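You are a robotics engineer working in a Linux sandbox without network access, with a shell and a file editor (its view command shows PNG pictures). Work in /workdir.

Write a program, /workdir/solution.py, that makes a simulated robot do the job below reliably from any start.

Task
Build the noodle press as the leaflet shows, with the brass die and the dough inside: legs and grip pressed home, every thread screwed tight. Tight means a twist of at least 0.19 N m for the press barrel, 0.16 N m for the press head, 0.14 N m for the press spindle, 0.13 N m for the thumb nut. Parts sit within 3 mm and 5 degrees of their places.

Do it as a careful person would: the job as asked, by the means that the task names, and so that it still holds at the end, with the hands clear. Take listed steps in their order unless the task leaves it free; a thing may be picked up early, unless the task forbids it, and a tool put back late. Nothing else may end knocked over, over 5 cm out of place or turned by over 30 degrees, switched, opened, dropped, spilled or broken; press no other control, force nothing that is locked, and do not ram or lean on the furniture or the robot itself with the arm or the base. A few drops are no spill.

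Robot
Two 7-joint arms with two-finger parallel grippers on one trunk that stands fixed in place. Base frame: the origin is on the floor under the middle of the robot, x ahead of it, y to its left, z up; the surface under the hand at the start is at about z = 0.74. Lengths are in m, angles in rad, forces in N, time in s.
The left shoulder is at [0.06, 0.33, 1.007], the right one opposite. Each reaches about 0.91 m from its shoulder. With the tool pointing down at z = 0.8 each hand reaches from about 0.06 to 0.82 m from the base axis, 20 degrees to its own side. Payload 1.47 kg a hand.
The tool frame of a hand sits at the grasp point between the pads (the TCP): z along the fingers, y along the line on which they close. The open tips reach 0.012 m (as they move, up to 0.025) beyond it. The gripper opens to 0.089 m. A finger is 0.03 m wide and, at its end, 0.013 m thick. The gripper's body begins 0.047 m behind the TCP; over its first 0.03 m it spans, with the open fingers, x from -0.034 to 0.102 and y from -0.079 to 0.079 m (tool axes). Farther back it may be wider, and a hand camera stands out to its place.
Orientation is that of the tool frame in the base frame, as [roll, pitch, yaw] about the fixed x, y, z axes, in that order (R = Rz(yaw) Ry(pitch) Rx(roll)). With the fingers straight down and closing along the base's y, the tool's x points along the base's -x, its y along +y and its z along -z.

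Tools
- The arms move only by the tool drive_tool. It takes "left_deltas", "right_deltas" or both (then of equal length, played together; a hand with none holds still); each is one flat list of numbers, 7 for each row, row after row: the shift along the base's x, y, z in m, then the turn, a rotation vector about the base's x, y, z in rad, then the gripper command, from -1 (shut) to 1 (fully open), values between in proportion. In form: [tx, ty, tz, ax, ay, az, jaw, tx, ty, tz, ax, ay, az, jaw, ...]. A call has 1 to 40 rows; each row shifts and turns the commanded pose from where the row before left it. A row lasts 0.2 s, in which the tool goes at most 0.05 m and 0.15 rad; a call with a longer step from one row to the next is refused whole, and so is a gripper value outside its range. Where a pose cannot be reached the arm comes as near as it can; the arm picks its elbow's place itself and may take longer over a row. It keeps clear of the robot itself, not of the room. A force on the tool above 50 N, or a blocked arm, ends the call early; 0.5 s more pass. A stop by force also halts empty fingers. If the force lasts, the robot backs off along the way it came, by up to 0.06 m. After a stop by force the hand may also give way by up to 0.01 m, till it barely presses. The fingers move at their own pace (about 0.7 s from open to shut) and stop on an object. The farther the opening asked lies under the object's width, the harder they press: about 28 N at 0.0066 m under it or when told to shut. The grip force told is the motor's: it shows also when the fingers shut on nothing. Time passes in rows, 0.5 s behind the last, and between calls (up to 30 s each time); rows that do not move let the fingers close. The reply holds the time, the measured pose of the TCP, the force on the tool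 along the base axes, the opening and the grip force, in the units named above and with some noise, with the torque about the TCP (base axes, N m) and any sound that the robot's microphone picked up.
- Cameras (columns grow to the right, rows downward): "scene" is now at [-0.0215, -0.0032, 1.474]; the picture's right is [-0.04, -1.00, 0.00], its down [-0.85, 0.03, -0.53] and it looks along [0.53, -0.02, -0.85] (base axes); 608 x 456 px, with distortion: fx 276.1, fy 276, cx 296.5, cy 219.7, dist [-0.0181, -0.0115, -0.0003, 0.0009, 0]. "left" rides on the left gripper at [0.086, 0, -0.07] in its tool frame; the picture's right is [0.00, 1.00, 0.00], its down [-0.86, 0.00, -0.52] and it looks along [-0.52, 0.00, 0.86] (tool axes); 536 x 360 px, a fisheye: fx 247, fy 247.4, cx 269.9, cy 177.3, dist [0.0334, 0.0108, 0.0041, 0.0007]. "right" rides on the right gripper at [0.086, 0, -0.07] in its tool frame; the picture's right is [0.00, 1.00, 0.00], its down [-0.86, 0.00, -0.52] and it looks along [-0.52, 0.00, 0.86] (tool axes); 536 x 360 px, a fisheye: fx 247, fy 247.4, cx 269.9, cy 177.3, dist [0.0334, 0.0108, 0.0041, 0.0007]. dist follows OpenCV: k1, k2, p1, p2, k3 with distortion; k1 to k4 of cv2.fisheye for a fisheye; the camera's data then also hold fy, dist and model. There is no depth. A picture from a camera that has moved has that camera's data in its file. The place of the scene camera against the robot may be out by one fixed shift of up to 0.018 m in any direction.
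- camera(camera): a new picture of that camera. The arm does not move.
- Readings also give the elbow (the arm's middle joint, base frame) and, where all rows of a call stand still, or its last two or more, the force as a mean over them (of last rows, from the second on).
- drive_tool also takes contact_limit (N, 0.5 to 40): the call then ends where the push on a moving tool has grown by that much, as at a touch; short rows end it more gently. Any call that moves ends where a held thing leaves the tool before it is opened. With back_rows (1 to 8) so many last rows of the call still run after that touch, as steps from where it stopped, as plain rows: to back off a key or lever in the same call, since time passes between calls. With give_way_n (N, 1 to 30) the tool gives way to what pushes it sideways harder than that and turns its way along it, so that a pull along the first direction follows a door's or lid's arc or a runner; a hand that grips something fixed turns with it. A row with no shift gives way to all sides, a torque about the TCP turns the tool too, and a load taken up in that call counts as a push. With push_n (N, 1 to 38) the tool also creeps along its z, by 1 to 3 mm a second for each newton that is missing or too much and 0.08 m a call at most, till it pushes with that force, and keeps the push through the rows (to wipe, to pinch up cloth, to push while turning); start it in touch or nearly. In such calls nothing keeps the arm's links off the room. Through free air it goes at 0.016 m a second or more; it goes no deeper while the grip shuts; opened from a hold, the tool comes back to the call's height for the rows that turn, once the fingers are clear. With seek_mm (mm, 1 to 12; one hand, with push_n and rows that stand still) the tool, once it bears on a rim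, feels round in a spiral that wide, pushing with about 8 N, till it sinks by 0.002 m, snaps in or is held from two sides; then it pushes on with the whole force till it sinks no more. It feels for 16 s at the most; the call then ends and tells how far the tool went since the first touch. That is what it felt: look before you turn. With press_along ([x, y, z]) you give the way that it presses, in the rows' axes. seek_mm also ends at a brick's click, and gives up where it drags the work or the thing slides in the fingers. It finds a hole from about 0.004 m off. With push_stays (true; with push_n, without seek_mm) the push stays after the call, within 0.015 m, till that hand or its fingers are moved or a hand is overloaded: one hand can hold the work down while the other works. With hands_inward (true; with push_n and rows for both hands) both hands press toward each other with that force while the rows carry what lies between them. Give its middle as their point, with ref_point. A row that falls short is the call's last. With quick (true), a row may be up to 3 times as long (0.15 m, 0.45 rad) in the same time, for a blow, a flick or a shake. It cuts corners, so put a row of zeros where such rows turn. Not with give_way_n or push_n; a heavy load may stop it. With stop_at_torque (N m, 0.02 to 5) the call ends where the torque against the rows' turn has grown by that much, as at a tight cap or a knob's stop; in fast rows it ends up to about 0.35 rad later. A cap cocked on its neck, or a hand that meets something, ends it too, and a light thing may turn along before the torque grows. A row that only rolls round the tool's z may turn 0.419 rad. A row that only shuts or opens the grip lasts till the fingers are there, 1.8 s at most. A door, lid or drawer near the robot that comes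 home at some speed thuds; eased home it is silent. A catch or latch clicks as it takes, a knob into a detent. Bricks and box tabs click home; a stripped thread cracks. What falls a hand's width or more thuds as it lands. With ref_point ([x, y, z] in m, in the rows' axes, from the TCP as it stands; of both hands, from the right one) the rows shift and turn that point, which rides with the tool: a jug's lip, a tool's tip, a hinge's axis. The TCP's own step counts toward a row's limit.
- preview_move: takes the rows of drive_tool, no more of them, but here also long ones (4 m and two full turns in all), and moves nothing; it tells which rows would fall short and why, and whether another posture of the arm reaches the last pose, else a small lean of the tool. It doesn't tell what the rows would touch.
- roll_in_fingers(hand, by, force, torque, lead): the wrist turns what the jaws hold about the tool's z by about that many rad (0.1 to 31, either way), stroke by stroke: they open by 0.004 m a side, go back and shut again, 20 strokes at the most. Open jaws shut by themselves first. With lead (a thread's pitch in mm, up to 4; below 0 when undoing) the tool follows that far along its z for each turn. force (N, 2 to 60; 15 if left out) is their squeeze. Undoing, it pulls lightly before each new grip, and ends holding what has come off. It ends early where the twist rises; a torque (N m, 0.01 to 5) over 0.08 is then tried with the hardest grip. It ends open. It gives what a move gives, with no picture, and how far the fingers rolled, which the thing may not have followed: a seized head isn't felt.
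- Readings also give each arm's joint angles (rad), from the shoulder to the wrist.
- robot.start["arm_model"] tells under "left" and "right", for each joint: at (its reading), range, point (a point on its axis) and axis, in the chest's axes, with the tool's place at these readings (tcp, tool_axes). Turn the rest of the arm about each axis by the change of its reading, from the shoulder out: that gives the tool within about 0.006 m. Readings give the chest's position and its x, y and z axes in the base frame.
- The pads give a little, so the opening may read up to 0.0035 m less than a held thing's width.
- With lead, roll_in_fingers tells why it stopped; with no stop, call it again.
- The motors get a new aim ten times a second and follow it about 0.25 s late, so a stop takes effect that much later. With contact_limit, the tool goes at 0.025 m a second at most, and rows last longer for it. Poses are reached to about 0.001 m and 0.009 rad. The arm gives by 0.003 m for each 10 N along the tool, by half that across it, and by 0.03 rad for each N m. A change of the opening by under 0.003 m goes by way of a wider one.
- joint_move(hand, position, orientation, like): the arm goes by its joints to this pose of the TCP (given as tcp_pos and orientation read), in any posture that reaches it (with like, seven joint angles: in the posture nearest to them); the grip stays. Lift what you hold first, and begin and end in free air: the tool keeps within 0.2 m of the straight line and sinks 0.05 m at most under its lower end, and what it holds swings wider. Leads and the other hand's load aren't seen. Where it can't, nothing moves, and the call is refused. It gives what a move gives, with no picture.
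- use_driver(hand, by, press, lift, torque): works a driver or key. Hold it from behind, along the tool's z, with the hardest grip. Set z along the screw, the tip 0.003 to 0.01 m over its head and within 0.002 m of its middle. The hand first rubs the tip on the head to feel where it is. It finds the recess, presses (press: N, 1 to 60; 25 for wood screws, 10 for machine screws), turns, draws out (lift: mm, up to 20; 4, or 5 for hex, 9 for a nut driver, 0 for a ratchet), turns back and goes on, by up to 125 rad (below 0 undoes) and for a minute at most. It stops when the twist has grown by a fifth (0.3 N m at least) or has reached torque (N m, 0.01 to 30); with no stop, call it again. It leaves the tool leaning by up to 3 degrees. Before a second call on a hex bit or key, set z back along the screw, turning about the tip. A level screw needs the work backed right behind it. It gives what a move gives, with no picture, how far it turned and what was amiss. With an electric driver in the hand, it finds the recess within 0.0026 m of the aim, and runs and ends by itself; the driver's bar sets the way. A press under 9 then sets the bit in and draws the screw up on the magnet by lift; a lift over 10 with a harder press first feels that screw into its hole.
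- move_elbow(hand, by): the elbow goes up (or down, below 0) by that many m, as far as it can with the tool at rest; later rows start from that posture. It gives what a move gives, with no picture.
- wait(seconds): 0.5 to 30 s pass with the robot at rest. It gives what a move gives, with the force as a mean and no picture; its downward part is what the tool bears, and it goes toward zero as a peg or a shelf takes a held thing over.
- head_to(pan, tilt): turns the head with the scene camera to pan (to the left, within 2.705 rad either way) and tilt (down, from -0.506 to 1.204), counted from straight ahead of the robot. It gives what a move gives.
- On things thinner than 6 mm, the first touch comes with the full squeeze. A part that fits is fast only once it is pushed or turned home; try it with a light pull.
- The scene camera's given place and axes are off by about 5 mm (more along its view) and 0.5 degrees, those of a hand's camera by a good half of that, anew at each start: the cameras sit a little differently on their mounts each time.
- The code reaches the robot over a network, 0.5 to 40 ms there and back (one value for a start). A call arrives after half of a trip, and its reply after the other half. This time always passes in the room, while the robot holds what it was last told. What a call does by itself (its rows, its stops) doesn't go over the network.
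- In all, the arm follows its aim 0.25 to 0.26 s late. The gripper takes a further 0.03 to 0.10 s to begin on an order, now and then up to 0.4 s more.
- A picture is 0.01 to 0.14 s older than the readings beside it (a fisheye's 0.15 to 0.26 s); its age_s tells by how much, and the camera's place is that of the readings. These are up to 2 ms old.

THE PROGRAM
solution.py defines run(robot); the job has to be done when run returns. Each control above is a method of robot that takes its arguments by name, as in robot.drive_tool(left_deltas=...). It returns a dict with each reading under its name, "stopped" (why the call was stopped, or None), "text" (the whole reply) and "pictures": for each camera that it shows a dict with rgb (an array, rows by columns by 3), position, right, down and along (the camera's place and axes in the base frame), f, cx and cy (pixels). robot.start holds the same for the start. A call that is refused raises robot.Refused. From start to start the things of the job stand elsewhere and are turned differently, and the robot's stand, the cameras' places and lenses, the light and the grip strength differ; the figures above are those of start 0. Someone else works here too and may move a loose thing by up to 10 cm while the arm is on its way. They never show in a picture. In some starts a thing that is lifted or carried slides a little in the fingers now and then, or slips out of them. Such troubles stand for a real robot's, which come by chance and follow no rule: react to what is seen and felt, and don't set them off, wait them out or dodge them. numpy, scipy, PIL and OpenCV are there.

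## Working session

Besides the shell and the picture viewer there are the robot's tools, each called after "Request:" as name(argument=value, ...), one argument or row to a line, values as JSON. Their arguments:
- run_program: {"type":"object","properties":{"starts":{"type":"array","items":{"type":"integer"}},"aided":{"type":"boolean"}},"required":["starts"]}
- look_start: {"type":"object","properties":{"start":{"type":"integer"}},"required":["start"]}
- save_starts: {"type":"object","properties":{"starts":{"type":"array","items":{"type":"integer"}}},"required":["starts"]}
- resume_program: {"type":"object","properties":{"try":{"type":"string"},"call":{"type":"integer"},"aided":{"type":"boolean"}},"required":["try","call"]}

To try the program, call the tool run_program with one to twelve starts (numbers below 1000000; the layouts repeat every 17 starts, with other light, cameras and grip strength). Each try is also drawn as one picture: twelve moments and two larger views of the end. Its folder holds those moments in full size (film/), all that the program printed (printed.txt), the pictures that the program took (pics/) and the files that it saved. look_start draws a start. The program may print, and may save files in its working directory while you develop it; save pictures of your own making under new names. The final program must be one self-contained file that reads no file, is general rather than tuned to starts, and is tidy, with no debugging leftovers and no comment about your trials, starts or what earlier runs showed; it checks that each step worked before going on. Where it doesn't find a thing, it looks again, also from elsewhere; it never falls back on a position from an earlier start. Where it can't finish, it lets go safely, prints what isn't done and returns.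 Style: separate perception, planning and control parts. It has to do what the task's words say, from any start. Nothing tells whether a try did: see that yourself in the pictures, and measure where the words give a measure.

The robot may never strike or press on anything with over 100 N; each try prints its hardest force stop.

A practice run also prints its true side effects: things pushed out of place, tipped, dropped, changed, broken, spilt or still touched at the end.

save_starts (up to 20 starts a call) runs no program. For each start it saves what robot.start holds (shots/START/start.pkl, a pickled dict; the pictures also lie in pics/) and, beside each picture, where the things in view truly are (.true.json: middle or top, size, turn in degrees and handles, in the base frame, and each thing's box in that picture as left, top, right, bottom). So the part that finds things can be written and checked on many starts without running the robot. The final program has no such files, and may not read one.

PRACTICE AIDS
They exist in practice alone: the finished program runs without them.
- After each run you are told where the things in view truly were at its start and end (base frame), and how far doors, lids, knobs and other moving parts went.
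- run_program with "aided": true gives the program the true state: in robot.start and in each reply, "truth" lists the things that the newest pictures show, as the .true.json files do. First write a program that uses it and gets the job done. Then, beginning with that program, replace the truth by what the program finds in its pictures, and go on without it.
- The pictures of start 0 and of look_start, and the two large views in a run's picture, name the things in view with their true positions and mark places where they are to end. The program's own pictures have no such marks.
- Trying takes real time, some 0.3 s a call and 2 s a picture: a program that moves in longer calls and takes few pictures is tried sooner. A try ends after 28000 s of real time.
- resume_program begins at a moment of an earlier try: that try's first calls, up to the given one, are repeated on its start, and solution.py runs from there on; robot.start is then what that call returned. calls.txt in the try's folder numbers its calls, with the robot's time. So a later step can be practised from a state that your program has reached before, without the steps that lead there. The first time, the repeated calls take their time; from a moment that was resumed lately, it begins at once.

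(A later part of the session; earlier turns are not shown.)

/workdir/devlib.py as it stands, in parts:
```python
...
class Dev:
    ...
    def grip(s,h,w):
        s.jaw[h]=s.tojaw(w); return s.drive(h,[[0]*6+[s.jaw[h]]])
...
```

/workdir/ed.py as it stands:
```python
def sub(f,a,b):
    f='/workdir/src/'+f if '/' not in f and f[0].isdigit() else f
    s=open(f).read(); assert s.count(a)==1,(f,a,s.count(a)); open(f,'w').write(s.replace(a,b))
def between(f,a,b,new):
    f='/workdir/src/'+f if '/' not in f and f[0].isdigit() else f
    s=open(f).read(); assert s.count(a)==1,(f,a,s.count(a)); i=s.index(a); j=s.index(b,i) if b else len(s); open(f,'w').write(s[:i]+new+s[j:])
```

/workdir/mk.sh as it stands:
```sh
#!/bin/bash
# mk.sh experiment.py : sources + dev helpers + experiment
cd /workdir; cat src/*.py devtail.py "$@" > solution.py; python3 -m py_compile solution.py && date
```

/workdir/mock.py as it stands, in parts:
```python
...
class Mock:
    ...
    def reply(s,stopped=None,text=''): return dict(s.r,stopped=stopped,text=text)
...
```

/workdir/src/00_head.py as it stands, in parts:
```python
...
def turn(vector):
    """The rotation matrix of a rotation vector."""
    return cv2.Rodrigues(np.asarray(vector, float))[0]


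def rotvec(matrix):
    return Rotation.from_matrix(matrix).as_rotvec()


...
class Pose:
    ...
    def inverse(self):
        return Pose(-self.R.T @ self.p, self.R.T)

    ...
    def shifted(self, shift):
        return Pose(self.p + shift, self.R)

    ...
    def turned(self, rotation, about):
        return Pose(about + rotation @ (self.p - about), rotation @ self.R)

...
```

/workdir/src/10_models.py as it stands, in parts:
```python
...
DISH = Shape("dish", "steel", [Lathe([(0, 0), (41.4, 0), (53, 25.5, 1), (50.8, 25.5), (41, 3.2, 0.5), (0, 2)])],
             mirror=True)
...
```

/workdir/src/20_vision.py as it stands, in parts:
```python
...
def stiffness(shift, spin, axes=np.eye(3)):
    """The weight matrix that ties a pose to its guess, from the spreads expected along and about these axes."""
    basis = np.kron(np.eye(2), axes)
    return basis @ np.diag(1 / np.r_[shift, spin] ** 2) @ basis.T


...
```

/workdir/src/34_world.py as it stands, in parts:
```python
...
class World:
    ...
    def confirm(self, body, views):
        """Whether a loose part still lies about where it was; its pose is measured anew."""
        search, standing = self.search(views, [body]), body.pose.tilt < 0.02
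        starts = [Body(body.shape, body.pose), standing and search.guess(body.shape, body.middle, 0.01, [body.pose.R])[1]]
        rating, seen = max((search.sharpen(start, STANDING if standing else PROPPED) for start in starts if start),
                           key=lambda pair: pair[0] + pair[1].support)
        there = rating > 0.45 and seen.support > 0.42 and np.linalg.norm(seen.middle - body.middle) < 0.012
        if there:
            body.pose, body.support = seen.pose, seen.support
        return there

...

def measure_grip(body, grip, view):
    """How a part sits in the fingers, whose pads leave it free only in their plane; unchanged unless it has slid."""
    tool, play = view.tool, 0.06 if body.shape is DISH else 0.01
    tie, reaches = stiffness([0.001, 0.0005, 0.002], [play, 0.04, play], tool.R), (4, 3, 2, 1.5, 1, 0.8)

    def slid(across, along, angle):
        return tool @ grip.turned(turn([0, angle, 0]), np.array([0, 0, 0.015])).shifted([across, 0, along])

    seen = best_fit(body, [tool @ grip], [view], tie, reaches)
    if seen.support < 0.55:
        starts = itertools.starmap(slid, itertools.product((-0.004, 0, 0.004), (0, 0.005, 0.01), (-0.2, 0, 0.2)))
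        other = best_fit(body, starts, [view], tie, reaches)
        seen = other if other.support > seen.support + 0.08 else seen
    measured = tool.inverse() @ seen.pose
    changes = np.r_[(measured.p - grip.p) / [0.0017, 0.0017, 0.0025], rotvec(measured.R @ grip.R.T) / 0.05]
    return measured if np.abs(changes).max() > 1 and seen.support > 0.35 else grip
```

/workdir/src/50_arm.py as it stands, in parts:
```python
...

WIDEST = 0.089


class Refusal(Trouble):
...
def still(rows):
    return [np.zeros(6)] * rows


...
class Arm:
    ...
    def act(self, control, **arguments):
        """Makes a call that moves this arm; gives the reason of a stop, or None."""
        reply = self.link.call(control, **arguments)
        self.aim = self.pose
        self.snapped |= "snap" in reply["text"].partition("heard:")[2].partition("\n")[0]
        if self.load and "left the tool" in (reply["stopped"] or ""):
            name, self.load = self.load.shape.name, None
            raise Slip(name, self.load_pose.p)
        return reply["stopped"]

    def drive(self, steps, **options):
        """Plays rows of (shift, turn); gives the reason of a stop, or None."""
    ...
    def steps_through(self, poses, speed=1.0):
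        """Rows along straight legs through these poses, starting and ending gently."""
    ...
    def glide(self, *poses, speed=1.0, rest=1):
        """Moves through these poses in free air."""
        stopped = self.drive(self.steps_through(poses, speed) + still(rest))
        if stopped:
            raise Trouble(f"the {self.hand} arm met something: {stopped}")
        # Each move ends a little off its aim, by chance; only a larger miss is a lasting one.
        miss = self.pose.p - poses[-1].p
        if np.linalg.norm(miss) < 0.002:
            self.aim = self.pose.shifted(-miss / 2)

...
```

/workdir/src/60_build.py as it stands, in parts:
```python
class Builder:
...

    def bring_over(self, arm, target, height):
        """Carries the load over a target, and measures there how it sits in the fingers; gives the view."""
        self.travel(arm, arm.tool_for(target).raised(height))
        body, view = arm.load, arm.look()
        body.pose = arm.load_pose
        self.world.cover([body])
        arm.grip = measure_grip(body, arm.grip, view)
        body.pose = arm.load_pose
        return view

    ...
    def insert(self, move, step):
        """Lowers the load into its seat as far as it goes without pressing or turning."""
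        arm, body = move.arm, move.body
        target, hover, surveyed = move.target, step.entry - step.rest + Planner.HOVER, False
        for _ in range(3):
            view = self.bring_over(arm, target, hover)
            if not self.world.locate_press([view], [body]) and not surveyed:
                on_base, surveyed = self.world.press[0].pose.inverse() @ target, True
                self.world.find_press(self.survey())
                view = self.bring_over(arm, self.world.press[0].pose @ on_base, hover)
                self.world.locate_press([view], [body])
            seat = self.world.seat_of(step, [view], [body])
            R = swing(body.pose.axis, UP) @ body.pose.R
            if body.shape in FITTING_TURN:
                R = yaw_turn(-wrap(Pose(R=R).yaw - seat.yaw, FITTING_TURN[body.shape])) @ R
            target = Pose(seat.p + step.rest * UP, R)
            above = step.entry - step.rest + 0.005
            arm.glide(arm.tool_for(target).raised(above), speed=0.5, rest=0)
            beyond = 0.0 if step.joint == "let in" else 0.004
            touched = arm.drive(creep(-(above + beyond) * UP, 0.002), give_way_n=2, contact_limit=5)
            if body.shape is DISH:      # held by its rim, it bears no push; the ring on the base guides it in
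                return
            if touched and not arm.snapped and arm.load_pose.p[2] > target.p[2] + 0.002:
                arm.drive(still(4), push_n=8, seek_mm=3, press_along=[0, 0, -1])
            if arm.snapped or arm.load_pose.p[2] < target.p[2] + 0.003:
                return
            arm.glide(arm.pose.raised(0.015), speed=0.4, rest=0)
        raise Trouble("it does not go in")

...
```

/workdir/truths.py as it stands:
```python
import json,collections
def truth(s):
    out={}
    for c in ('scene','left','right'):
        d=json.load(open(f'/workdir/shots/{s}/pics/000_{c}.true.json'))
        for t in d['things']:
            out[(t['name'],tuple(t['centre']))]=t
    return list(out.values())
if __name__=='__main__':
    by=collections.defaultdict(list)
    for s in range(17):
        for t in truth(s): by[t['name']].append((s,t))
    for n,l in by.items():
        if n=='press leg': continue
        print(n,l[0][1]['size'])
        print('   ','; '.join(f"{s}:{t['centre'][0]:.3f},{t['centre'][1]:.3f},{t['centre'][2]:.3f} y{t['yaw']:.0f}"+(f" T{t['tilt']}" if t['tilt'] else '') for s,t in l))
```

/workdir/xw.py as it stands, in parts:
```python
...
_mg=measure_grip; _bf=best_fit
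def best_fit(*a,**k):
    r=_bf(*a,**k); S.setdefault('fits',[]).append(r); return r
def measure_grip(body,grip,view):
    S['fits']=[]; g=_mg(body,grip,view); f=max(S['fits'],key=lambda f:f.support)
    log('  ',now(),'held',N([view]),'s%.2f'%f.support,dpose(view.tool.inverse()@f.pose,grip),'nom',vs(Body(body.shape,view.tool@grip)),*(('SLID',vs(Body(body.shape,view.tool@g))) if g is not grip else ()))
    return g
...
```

```bash
cd /workdir && cat ed.py; grep -h -A8 "== dough" runs/025_*/log.txt | grep -E "closed|ins|give_way" | cut -c1-170 | head -20; grep -h -A12 "== thumb nut.*final" runs/025_*/log.txt | grep -E "give_way|roll_" | cut -c1-250
```

```text
def sub(f,a,b):
    f='/workdir/src/'+f if '/' not in f and f[0].isdigit() else f
    s=open(f).read(); assert s.count(a)==1,(f,a,s.count(a)); open(f,'w').write(s.replace(a,b))
def between(f,a,b,new):
    f='/workdir/src/'+f if '/' not in f and f[0].isdigit() else f
    s=open(f).read(); assert s.count(a)==1,(f,a,s.count(a)); i=s.index(a); j=s.index(b,i) if b else len(s); open(f,'w').write(s[:i]+new+s[j:])
    378 closed w38.8 grip [ 0.3  0.  -0.4]
       389 #166 drive r {'give_way_n': 2, 'contact_limit': 5} p [0.4303, 0.0197, 0.9461] F [1.3, -0.7, -0.9] w 0.0388 
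    377 closed w39.2 grip [-0.3  0.   0.2]
       389 #165 drive r {'give_way_n': 2, 'contact_limit': 5} p [0.4266, 0.1, 0.9468] F [-0.1, 0.0, -1.0] w 0.0392 
    379 closed w38.4 grip [2.1 0.  0.5]
       390 #166 drive r {'give_way_n': 2, 'contact_limit': 5} p [0.378, 0.0198, 0.9474] F [-0.1, -0.5, -0.6] w 0.0384 
    374 closed w39.3 grip [0.2 0.  0.3]
       386 #171 drive r {'give_way_n': 2, 'contact_limit': 5} p [0.4791, 0.0204, 0.946] F [-0.3, 1.4, -1.0] w 0.0393 
    396 closed w37.5 grip [-0.9  0.  -0.8]
       406 #178 drive l {'give_way_n': 2, 'contact_limit': 5} p [0.509, 0.1054, 0.9468] F [0.4, 0.1, -0.5] w 0.0375 
    386 closed w39.2 grip [ 1.1  0.  -0.3]
       399 #167 drive r {'give_way_n': 2, 'contact_limit': 5} p [0.5292, 0.1206, 0.9464] F [0.3, 0.2, -0.2] w 0.0392 
    393 closed w37.8 grip [-0.8  0.   0.3]
       404 #173 drive r {'give_way_n': 2, 'contact_limit': 5} p [0.481, -0.03, 0.9457] F [0.0, 0.6, 0.0] w 0.0378 
    406 closed w38.8 grip [-1.4  0.  -0.7]
       416 #176 drive l {'give_way_n': 2, 'contact_limit': 5} p [0.3624, 0.1119, 0.9451] F [0.1, 0.5, -0.7] w 0.0388 
       876 #311 drive l {'give_way_n': 2, 'contact_limit': 5} p [0.4303, 0.0197, 1.0411] F [0.8, 0.6, 3.6] w 0.0241 
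       924 #312 roll_ l {'by': 12.566370614359172, 'force': 20, 'torque': 0.195, 'lead': 1.0} p [0.4304, 0.0199, 1.0408] F [-0.6, 0.0, 0.6] w 0.0363 fingers rolled: 12.566 | strokes: 6
       975 #314 roll_ l {'by': 12.566370614359172, 'force': 20, 'torque': 0.195, 'lead': 1.0} p [0.43, 0.0197, 1.0313] F [0.1, -0.2, -0.2] w 0.0373 fingers rolled: 12.566 | strokes: 6
      1025 #316 roll_ l {'by': 12.566370614359172, 'force': 20, 'torque': 0.195, 'lead': 1.0} p [0.4297, 0.0199, 1.0309] F [0.2, 0.7, -0.2] w 0.0371 fingers rolled: 12.566 | strokes: 6
      1038 #318 roll_ l {'by': 12.566370614359172, 'force': 20, 'torque': 0.195, 'lead': 1.0} p [0.4299, 0.0196, 1.0299] F [0.2, -0.6, -0.1] w 0.0373 fingers rolled: 0.192 | strokes: 2 | stopped: the twist at the wrist rose to the torque asked for
      1052 #320 roll_ l {'by': 0.6, 'force': 20, 'torque': 0.195, 'lead': 1.0} p [0.4293, 0.0205, 1.0293] F [0.1, 0.1, 0.6] w 0.0389 fingers rolled: 0.332 | strokes: 2 | stopped: the twist at the wrist rose to the torque asked for
       835 #292 drive r {'give_way_n': 2, 'contact_limit': 5} p [0.4251, 0.099, 1.0336] F [-1.0, 0.1, -0.2] w 0.0243 stopped in row 7 (right hand): touch
       883 #293 roll_ r {'by': 12.566370614359172, 'force': 20, 'torque': 0.195, 'lead': 1.0} p [0.4259, 0.1001, 1.0322] F [0.4, 0.3, 0.7] w 0.0372 fingers rolled: 12.566 | strokes: 6
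       934 #295 roll_ r {'by': 12.566370614359172, 'force': 20, 'torque': 0.195, 'lead': 1.0} p [0.4257, 0.1003, 1.0335] F [0.0, 0.9, -0.1] w 0.0361 fingers rolled: 12.566 | strokes: 6
       984 #297 roll_ r {'by': 12.566370614359172, 'force': 20, 'torque': 0.195, 'lead': 1.0} p [0.4251, 0.1006, 1.0291] F [-0.7, -0.4, 0.0] w 0.0373 fingers rolled: 12.566 | strokes: 6
       996 #299 roll_ r {'by': 12.566370614359172, 'force': 20, 'torque': 0.195, 'lead': 1.0} p [0.4256, 0.1001, 1.0298] F [-0.2, 0.5, 0.1] w 0.0373 fingers rolled: 0.035 | strokes: 2 | stopped: the twist at the wrist rose to the torque asked for
      1011 #301 roll_ r {'by': 0.6, 'force': 20, 'torque': 0.195, 'lead': 1.0} p [0.4255, 0.1005, 1.0295] F [0.9, 0.3, 0.3] w 0.0392 fingers rolled: 0.262 | strokes: 2 | stopped: the twist at the wrist rose to the torque asked for
       823 #286 drive r {'give_way_n': 2, 'contact_limit': 5} p [0.3793, 0.0198, 1.0348] F [0.6, -0.3, -0.2] w 0.0239 stopped in row 7 (right hand): touch
       871 #287 roll_ r {'by': 12.566370614359172, 'force': 20, 'torque': 0.195, 'lead': 1.0} p [0.38, 0.0203, 1.0334] F [-0.5, -0.4, -0.2] w 0.0374 fingers rolled: 12.566 | strokes: 6
       921 #289 roll_ r {'by': 12.566370614359172, 'force': 20, 'torque': 0.195, 'lead': 1.0} p [0.3793, 0.0197, 1.032] F [0.9, -0.2, 0.2] w 0.0365 fingers rolled: 12.566 | strokes: 6
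       970 #291 roll_ r {'by': 12.566370614359172, 'force': 20, 'torque': 0.195, 'lead': 1.0} p [0.3799, 0.0202, 1.03] F [-0.4, -0.8, -0.5] w 0.0374 fingers rolled: 12.566 | strokes: 6
       982 #293 roll_ r {'by': 12.566370614359172, 'force': 20, 'torque': 0.195, 'lead': 1.0} p [0.3798, 0.0203, 1.03] F [0.3, -1.0, 0.1] w 0.0373 fingers rolled: 0.192 | strokes: 2 | stopped: the twist at the wrist rose to the torque asked for
       997 #295 roll_ r {'by': 0.6, 'force': 20, 'torque': 0.195, 'lead': 1.0} p [0.3798, 0.0205, 1.0288] F [0.4, 0.5, -0.4] w 0.0394 fingers rolled: 0.314 | strokes: 2 | stopped: the twist at the wrist rose to the torque asked for
      1031 #414 drive r {'give_way_n': 2, 'contact_limit': 5} p [0.4798, 0.0199, 1.0352] F [0.2, -0.6, 3.0] w 0.0241 
      1079 #415 roll_ r {'by': 12.566370614359172, 'force': 20, 'torque': 0.195, 'lead': 1.0} p [0.4796, 0.0189, 1.0333] F [-0.5, -0.2, -0.1] w 0.0371 fingers rolled: 12.566 | strokes: 6
      1129 #417 roll_ r {'by': 12.566370614359172, 'force': 20, 'torque': 0.195, 'lead': 1.0} p [0.4799, 0.0193, 1.0307] F [-0.3, -0.1, 0.2] w 0.0374 fingers rolled: 12.566 | strokes: 6
      1179 #419 roll_ r {'by': 12.566370614359172, 'force': 20, 'torque': 0.195, 'lead': 1.0} p [0.4805, 0.0204, 1.0291] F [-0.4, -0.3, -0.8] w 0.0374 fingers rolled: 12.566 | strokes: 6
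      1192 #421 roll_ r {'by': 12.566370614359172, 'force': 20, 'torque': 0.195, 'lead': 1.0} p [0.4796, 0.0194, 1.0303] F [0.0, 0.1, 0.5] w 0.0372 fingers rolled: 0.192 | strokes: 2 | stopped: the twist at the wrist rose to the torque asked for
      1206 #423 roll_ r {'by': 0.6, 'force': 20, 'torque': 0.195, 'lead': 1.0} p [0.4802, 0.0197, 1.0292] F [-0.1, -0.3, 0.3] w 0.0394 fingers rolled: 0.314 | strokes: 2 | stopped: the twist at the wrist rose to the torque asked for
       936 #341 drive r {'give_way_n': 2, 'contact_limit': 5} p [0.5068, 0.1052, 1.0349] F [-1.5, -0.7, -4.4] w 0.024 stopped in row 7 (right hand): touch
       955 #342 roll_ r {'by': 12.566370614359172, 'force': 20, 'torque': 0.195, 'lead': 1.0} p [0.5085, 0.1077, 1.0396] F [-0.3, 0.6, -0.1] w 0.0 heard: thud | fingers rolled: 2.618 | strokes: 2 | stopped: the grip shut on nothing
      1079 #409 drive l {'give_way_n': 2, 'contact_limit': 5} p [0.506, 0.1058, 1.0338] F [1.0, -0.3, 0.3] w 0.0256 stopped in row 7 (left hand): touch
      1126 #410 roll_ l {'by': 12.566370614359172, 'force': 20, 'torque': 0.195, 'lead': 1.0} p [0.507, 0.1051, 1.0311] F [-0.9, -0.2, 0.4] w 0.0388 fingers rolled: 12.566 | strokes: 6
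      1176 #412 roll_ l {'by': 12.566370614359172, 'force': 20, 'torque': 0.195, 'lead': 1.0} p [0.5066, 0.1059, 1.0328] F [-0.2, -0.2, 0.5] w 0.0386 fingers rolled: 12.566 | strokes: 6
      1226 #414 roll_ l {'by': 12.566370614359172, 'force': 20, 'torque': 0.195, 'lead': 1.0} p [0.5071, 0.1056, 1.0293] F [0.4, 0.2, 0.6] w 0.0388 fingers rolled: 12.566 | strokes: 6
      1239 #416 roll_ l {'by': 12.566370614359172, 'force': 20, 'torque': 0.195, 'lead': 1.0} p [0.5071, 0.1054, 1.0306] F [0.0, -0.2, -0.1] w 0.0391 fingers rolled: 0.192 | strokes: 2 | stopped: the twist at the wrist rose to the torque asked for
      1252 #418 roll_ l {'by': 0.6, 'force': 20, 'torque': 0.195, 'lead': 1.0} p [0.5068, 0.1055, 1.0293] F [0.1, 0.3, -0.2] w 0.0385 fingers rolled: 0.157 | strokes: 2 | stopped: the twist at the wrist rose to the torque asked for
       876 #302 drive l {'give_way_n': 2, 'contact_limit': 5} p [0.5299, 0.1199, 1.0377] F [-0.7, 1.0, 0.9] w 0.0257 stopped in row 7 (left hand): touch
       925 #303 roll_ l {'by': 12.566370614359172, 'force': 20, 'torque': 0.195, 'lead': 1.0} p [0.5293, 0.1205, 1.0376] F [0.6, 0.6, 0.8] w 0.039 fingers rolled: 12.566 | strokes: 6
       974 #305 roll_ l {'by': 12.566370614359172, 'force': 20, 'torque': 0.195, 'lead': 1.0} p [0.5299, 0.1201, 1.0312] F [0.0, -1.7, 0.4] w 0.0371 fingers rolled: 12.566 | strokes: 6
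      1023 #307 roll_ l {'by': 12.566370614359172, 'force': 20, 'torque': 0.195, 'lead': 1.0} p [0.5301, 0.1201, 1.0295] F [0.2, -0.7, -0.7] w 0.0364 fingers rolled: 12.566 | strokes: 6
      1050 #309 roll_ l {'by': 12.566370614359172, 'force': 20, 'torque': 0.195, 'lead': 1.0} p [0.5307, 0.1206, 1.0287] F [0.3, -0.6, 0.3] w 0.0373 fingers rolled: 3.543 | strokes: 4 | stopped: the twist at the wrist rose to the torque asked for
      1065 #311 roll_ l {'by': 0.6, 'force': 20, 'torque': 0.195, 'lead': 1.0} p [0.5296, 0.1204, 1.0293] F [0.5, -0.2, -0.1] w 0.0391 fingers rolled: 0.314 | strokes: 2 | stopped: the twist at the wrist rose to the torque asked for
       914 #327 drive r {'give_way_n': 2, 'contact_limit': 5} p [0.4791, -0.0313, 1.0354] F [-0.6, -0.3, 1.0] w 0.0254 stopped in row 7 (right hand): touch
       962 #328 roll_ r {'by': 12.566370614359172, 'force': 20, 'torque': 0.195, 'lead': 1.0} p [0.48, -0.0309, 1.0337] F [-0.6, -0.8, -0.8] w 0.0388 fingers rolled: 12.566 | strokes: 6
      1012 #330 roll_ r {'by': 12.566370614359172, 'force': 20, 'torque': 0.195, 'lead': 1.0} p [0.4808, -0.0298, 1.031] F [0.1, -0.1, 0.8] w 0.0371 fingers rolled: 12.566 | strokes: 6
      1062 #332 roll_ r {'by': 12.566370614359172, 'force': 20, 'torque': 0.195, 'lead': 1.0} p [0.4797, -0.0302, 1.03] F [0.1, -0.3, -0.5] w 0.037 fingers rolled: 12.566 | strokes: 6
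      1075 #334 roll_ r {'by': 12.566370614359172, 'force': 20, 'torque': 0.195, 'lead': 1.0} p [0.4799, -0.0304, 1.0297] F [-0.1, 0.2, -0.5] w 0.0371 fingers rolled: 0.367 | strokes: 2 | stopped: the twist at the wrist rose to the torque asked for
      1088 #336 roll_ r {'by': 0.6, 'force': 20, 'torque': 0.195, 'lead': 1.0} p [0.48, -0.0305, 1.0292] F [0.0, -1.2, 1.0] w 0.0391 fingers rolled: 0.035 | strokes: 2 | stopped: the twist at the wrist rose to the torque asked for
       848 #284 drive l {'give_way_n': 2, 'contact_limit': 5} p [0.3603, 0.113, 1.0354] F [0.4, 0.0, 0.1] w 0.0242 stopped in row 7 (left hand): touch
       897 #285 roll_ l {'by': 12.566370614359172, 'force': 20, 'torque': 0.195, 'lead': 1.0} p [0.3605, 0.1125, 1.0334] F [-0.2, -1.0, 0.8] w 0.0368 fingers rolled: 12.566 | strokes: 6
       947 #287 roll_ l {'by': 12.566370614359172, 'force': 20, 'torque': 0.195, 'lead': 1.0} p [0.3609, 0.1128, 1.0318] F [0.0, -0.2, 0.3] w 0.0366 fingers rolled: 12.566 | strokes: 6
       996 #289 roll_ l {'by': 12.566370614359172, 'force': 20, 'torque': 0.195, 'lead': 1.0} p [0.3602, 0.1128, 1.0303] F [0.0, -0.4, -0.3] w 0.0374 fingers rolled: 12.566 | strokes: 6
      1009 #291 roll_ l {'by': 12.566370614359172, 'force': 20, 'torque': 0.195, 'lead': 1.0} p [0.36, 0.1135, 1.0293] F [1.2, 0.2, -0.2] w 0.0373 fingers rolled: 0.192 | strokes: 2 | stopped: the twist at the wrist rose to the torque asked for
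      1023 #293 roll_ l {'by': 0.6, 'force': 20, 'torque': 0.195, 'lead': 1.0} p [0.3603, 0.1129, 1.0292] F [0.2, 0.0, 0.2] w 0.0392 fingers rolled: 0.262 | strokes: 2 | stopped: the twist at the wrist rose to the torque asked for
```

```bash
cd /workdir && cat > e6.py <<'E'
from ed import *
between('34_world.py','def measure_grip(',None,'''def measure_grip(body, grip, view, keen):
    """How a part sits in the fingers, whose pads leave it free only in their plane.

    One view tells this less well than the grasp did, so only a clear slide counts; with keen, half as much does.
    """
    tool, play = view.tool, 0.06 if body.shape is DISH else 0.01
    tie, reaches = stiffness([0.001, 0.0005, 0.002], [play, 0.04, play], tool.R), (4, 3, 2, 1.5, 1, 0.8)

    def slid(across, along, angle):
        return tool @ grip.turned(turn([0, angle, 0]), np.array([0, 0, 0.015])).shifted([across, 0, along])

    seen = best_fit(body, [tool @ grip], [view], tie, reaches)
    if seen.support < 0.55:
        starts = itertools.starmap(slid, itertools.product((-0.004, 0, 0.004), (0, 0.005, 0.01), (-0.2, 0, 0.2)))
        other = best_fit(body, starts, [view], tie, reaches)
        seen = other if other.support > seen.support + 0.08 else seen
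    measured = tool.inverse() @ seen.pose
    changes = np.r_[(measured.p - grip.p) / [0.0036, 0.0025, 0.003], rotvec(measured.R @ grip.R.T) / 0.125]
    return measured if np.abs(changes).max() > (0.5 if keen else 1) and seen.support > 0.35 else grip
''')
sub('34_world.py','there = rating > 0.45 and seen.support','there = rating > 0.33 and seen.support')
sub('60_build.py','def bring_over(self, arm, target, height):','def bring_over(self, arm, target, height, keen=False):')
sub('60_build.py','arm.grip = measure_grip(body, arm.grip, view)','arm.grip = measure_grip(body, arm.grip, view, keen or body.shape is DISH)')
sub('60_build.py','''        for _ in range(3):
            view = self.bring_over(arm, target, hover)
''','''        for attempt in range(3):
            view = self.bring_over(arm, target, hover, keen=attempt > 0)
''')
sub('50_arm.py','''        if self.load and "left the tool" in (reply["stopped"] or ""):
''','''        if self.load and (LOAD_GONE in (reply["stopped"] or "") or self.opening < self.grasp.width - 0.006):
''')
sub('50_arm.py','''WIDEST = 0.089
''','''WIDEST = 0.089
LOAD_GONE = "left the tool"     # the words by which a reply tells of a slip
''')
sub('50_arm.py','''        stopped = self.drive(self.steps_through(poses, speed) + still(rest))
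        if stopped:
''','''        stopped = self.drive(self.steps_through(poses, speed) + still(rest))
        if stopped and LOAD_GONE in stopped:        # a slip that is known already may be told once more
            stopped = self.drive(self.steps_through(poses, speed) + still(rest))
        if stopped:
''')
sub('xw.py','''def measure_grip(body,grip,view):
    S['fits']=[]; g=_mg(body,grip,view)''','''def measure_grip(body,grip,view,keen):
    S['fits']=[]; g=_mg(body,grip,view,keen)''')
E
python3 e6.py; grep -n "spun" src/*; ./mk.sh xw.py; cat mock.py | head -80
```

```text
src/20_vision.py:287:def spun(pose, period, count):
src/32_search.py:208:            sockets = best_fit(sockets, spun(sockets.pose, BASE.period, 30), views, TURNING, (2.5, 2, 1.5, 1))
src/42_grasp.py:6:    may be spun. face: the heights between which the pads can bear. room: what the open fingers leave on each side.
src/42_grasp.py:38:    """The tool's pose in a part's frame: spun about the part's axis and leaning about the line on which it closes.
src/42_grasp.py:50:        unspun = Pose(pivot + R @ [aside, 0, depth - self.tip], R)
src/42_grasp.py:51:        self.tool = Pose(pinch.about, yaw_turn(spin)) @ unspun
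src/42_grasp.py:52:        face = unspun.local(pinch.tips * [1, 1, 0] + np.arange(*pinch.face, MM)[:, None] * UP)
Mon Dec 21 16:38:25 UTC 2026
"""kinematic dry run of planner + control, no vision"""
import glob,pickle,sys,time,traceback,io
exec(compile(''.join(open(f).read() for f in sorted(glob.glob('/workdir/src/*.py'))),'/tmp/all.py','exec'))
open('/tmp/all.py','w').write(''.join(open(f).read() for f in sorted(glob.glob('/workdir/src/*.py'))))
np.set_printoptions(precision=3,suppress=True,linewidth=160)
import truths
NAMES={'press base':BASE,'noodle dish':DISH,'three-armed collar':COLLAR,'brass die':DIE,'rice dough':DOUGH,'piston':PISTON,'crank':CRANK,'press leg':LEG,'press barrel':BARREL,'press head':HEAD,'press spindle':SPINDLE,'thumb nut':NUT,'wooden grip':GRIP,'steel die':STEEL_DIE}
SH={s.name:s for s in LOOSE_PARTS}
def make_world(L):
    w=World.__new__(World)
    import os
    if os.path.exists(f'worlds/{L}.pkl'):
        d=pickle.load(open(f'worlds/{L}.pkl','rb'))
        w.board=Body(BOARD,Pose(*d['board'])); w.rack=Body(RACK,Pose(*d['rack'])); w.clutter=d['clutter']
        B=[Body(SH[n],Pose(p,R)) for n,p,R,_ in d['bodies']]
    else:
        T=truths.truth(L); B=[]
        legs=sorted([t['centre'] for t in T if t['name']=='press leg'],key=lambda c:c[1])
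        m=np.array(legs[1]); yaw=math.atan2(legs[2][1]-legs[0][1],legs[2][0]-legs[0][0])-math.pi/2; R=yaw_turn(yaw)
        w.board=Body(BOARD,Pose((m+R@[-0.12,-0.31,0])*[1,1,0]+[0,0,0.74],R)); w.rack=Body(RACK,Pose((m+R@[0,-0.035,0])*[1,1,0]+[0,0,0.75],R))
        d=pickle.load(open('worlds/0.pkl','rb')); w.clutter=w.board.pose.apply(Pose(*d['board']).local(d['clutter']))
        for t in T:
            if t['name'] not in NAMES: continue
            sh=NAMES[t['name']]; yaw=math.radians(t['yaw']); c=np.array(t['centre'])
            if sh in (BASE,COLLAR): yaw+=math.pi/2
            R=yaw_turn(yaw)
            if t['tilt']>3:
                l=w.board.pose.local(c); e=np.abs(l[:2])-BOARD.high[:2]; k=e.argmax(); o=w.board.pose.R[:,k]*np.sign(l[k])
                R=turn(np.cross(UP,o)*math.radians(t['tilt']))@R
            B.append(Body(sh,Pose(c-R@((sh.low+sh.high)/2),R)))
    for b in B:
        b.sure=True
        if L==2 and b.shape is NUT: b.pose=resting(NUT,np.r_[0.265,-0.077,0.74],turn([0,1.57,0]))
    w.press=[b for b in B if b.shape is BASE]; w.loose=[b for b in B if b.shape is not BASE]
    return w
class Mock:
    class Refused(Exception): pass
    def __init__(s,L):
        s.start=pickle.load(open(f'shots/{L}/start.pkl','rb')); s.r={k:v for k,v in s.start.items() if k.startswith(('left_','right_','time'))}
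        s.K={h:Kinematics(s.start,h) for h in HANDS}; s.b=None; s.bad=0
    def pose(s,h): return Pose(s.r[h+'_tcp_pos'],Rotation.from_euler('xyz',s.r[h+'_orientation']).as_matrix())
    def set(s,h,P,q):
        s.r[h+'_tcp_pos']=P.p; s.r[h+'_orientation']=Rotation.from_matrix(P.R).as_euler('xyz')
        if q is not None: s.r[h+'_joint angles']=q
    def reply(s,stopped=None,text=''): return dict(s.r,stopped=stopped,text=text)
    def drive_tool(s,left_deltas=None,right_deltas=None,**o):
        h='left' if left_deltas else 'right'; rows=np.array(left_deltas or right_deltas).reshape(-1,7); assert len(rows)<=40
        P=s.pose(h); q=s.r[h+'_joint angles']; arm=s.b.arms[HANDS.index(h)]
        for r in rows:
            assert np.linalg.norm(r[:3])<=0.05 and np.linalg.norm(r[3:6])<=0.15,r
            P=Pose(P.p+r[:3],turn(r[3:6])@P.R); n=s.K[h].solve(P,q)
            if n is None: s.bad+=1
            else: q=n
        if o.get('contact_limit')==5 and not arm.load: P=P.raised(0.006)
        s.set(h,P,q); w=(rows[-1,6]+1)/2*0.089
        if w<0.001 and s.width: w=s.width
        s.r[h+'_opening']=w; s.r['time']+=0.2*len(rows)+0.5
        return s.reply(text='heard: snap\n' if arm.load and arm.load.shape in (LEG,GRIP) and 'give_way_n' in o else '')
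    def joint_move(s,hand,position,orientation,like):
        s.r['time']+=1+np.abs(np.array(like)-s.r[hand+'_joint angles']).max()
        s.set(hand,Pose(position,Rotation.from_euler('xyz',orientation).as_matrix()),np.array(like)); return s.reply()
    def roll_in_fingers(s,hand,**k):
        s.r[hand+'_opening']=s.width+0.008; return s.reply('twist','fingers rolled: 5.0\n')
Arm.look=lambda s:None
World.confirm=lambda s,b,v:True
World.locate_press=lambda s,v,h=():True
_so=World.seat_of; World.seat_of=lambda s,step,v=(),h=():_so(s,step)
World.measure_turn=lambda *a:None
def mf(s,b,step,v):
    x=Body(b.shape,b.pose); x.support=1; return x
World.measure_fitted=mf
def measure_grip(b,g,v): return g
def job(L):
    out=io.StringIO(); r=Mock(L); b=Builder(r); r.b=b; t0=time.time()
    P=lambda *a:print(*a,file=out)
    b.survey(); b.world=make_world(L); b.planner=Planner(b.world,b.arms)
    P('LAYOUT',L,'missing',[s.name for s in b.world.missing()],'survey t',round(r.r['time']))
    for s in b.world.missing():
        if s is not STEEL_DIE: P('  !! skip');return out.getvalue()
    for a in b.arms: b.look_round(b.world.press[0].pose.p,a)
```

```bash
cd /workdir && sed -i 's/^def measure_grip(b,g,v): return g/def measure_grip(b,g,v,k): return g/' mock.py && export OMP_NUM_THREADS=1 OPENBLAS_NUM_THREADS=1 && timeout 500 python3 mock.py 0 | tail -22
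```

```text
LAYOUT 0 missing [] survey t 40
   leg[l c-1.2] leg[l c-1.2] leg[l c-1.2] dish[l c0.4 d-2] collar[l c-0.7] brass die[r c0.9] barrel[r c-0.8] dough[r c0.7] piston[r c1.1] head[r c-1.2] spindle[l c-1.2] crank[l c1.3] thumb nut[r c-1.1] grip[r* c0.8 l-30 d10,r c-1.2]11s
   robot s 434 cpu 47
```

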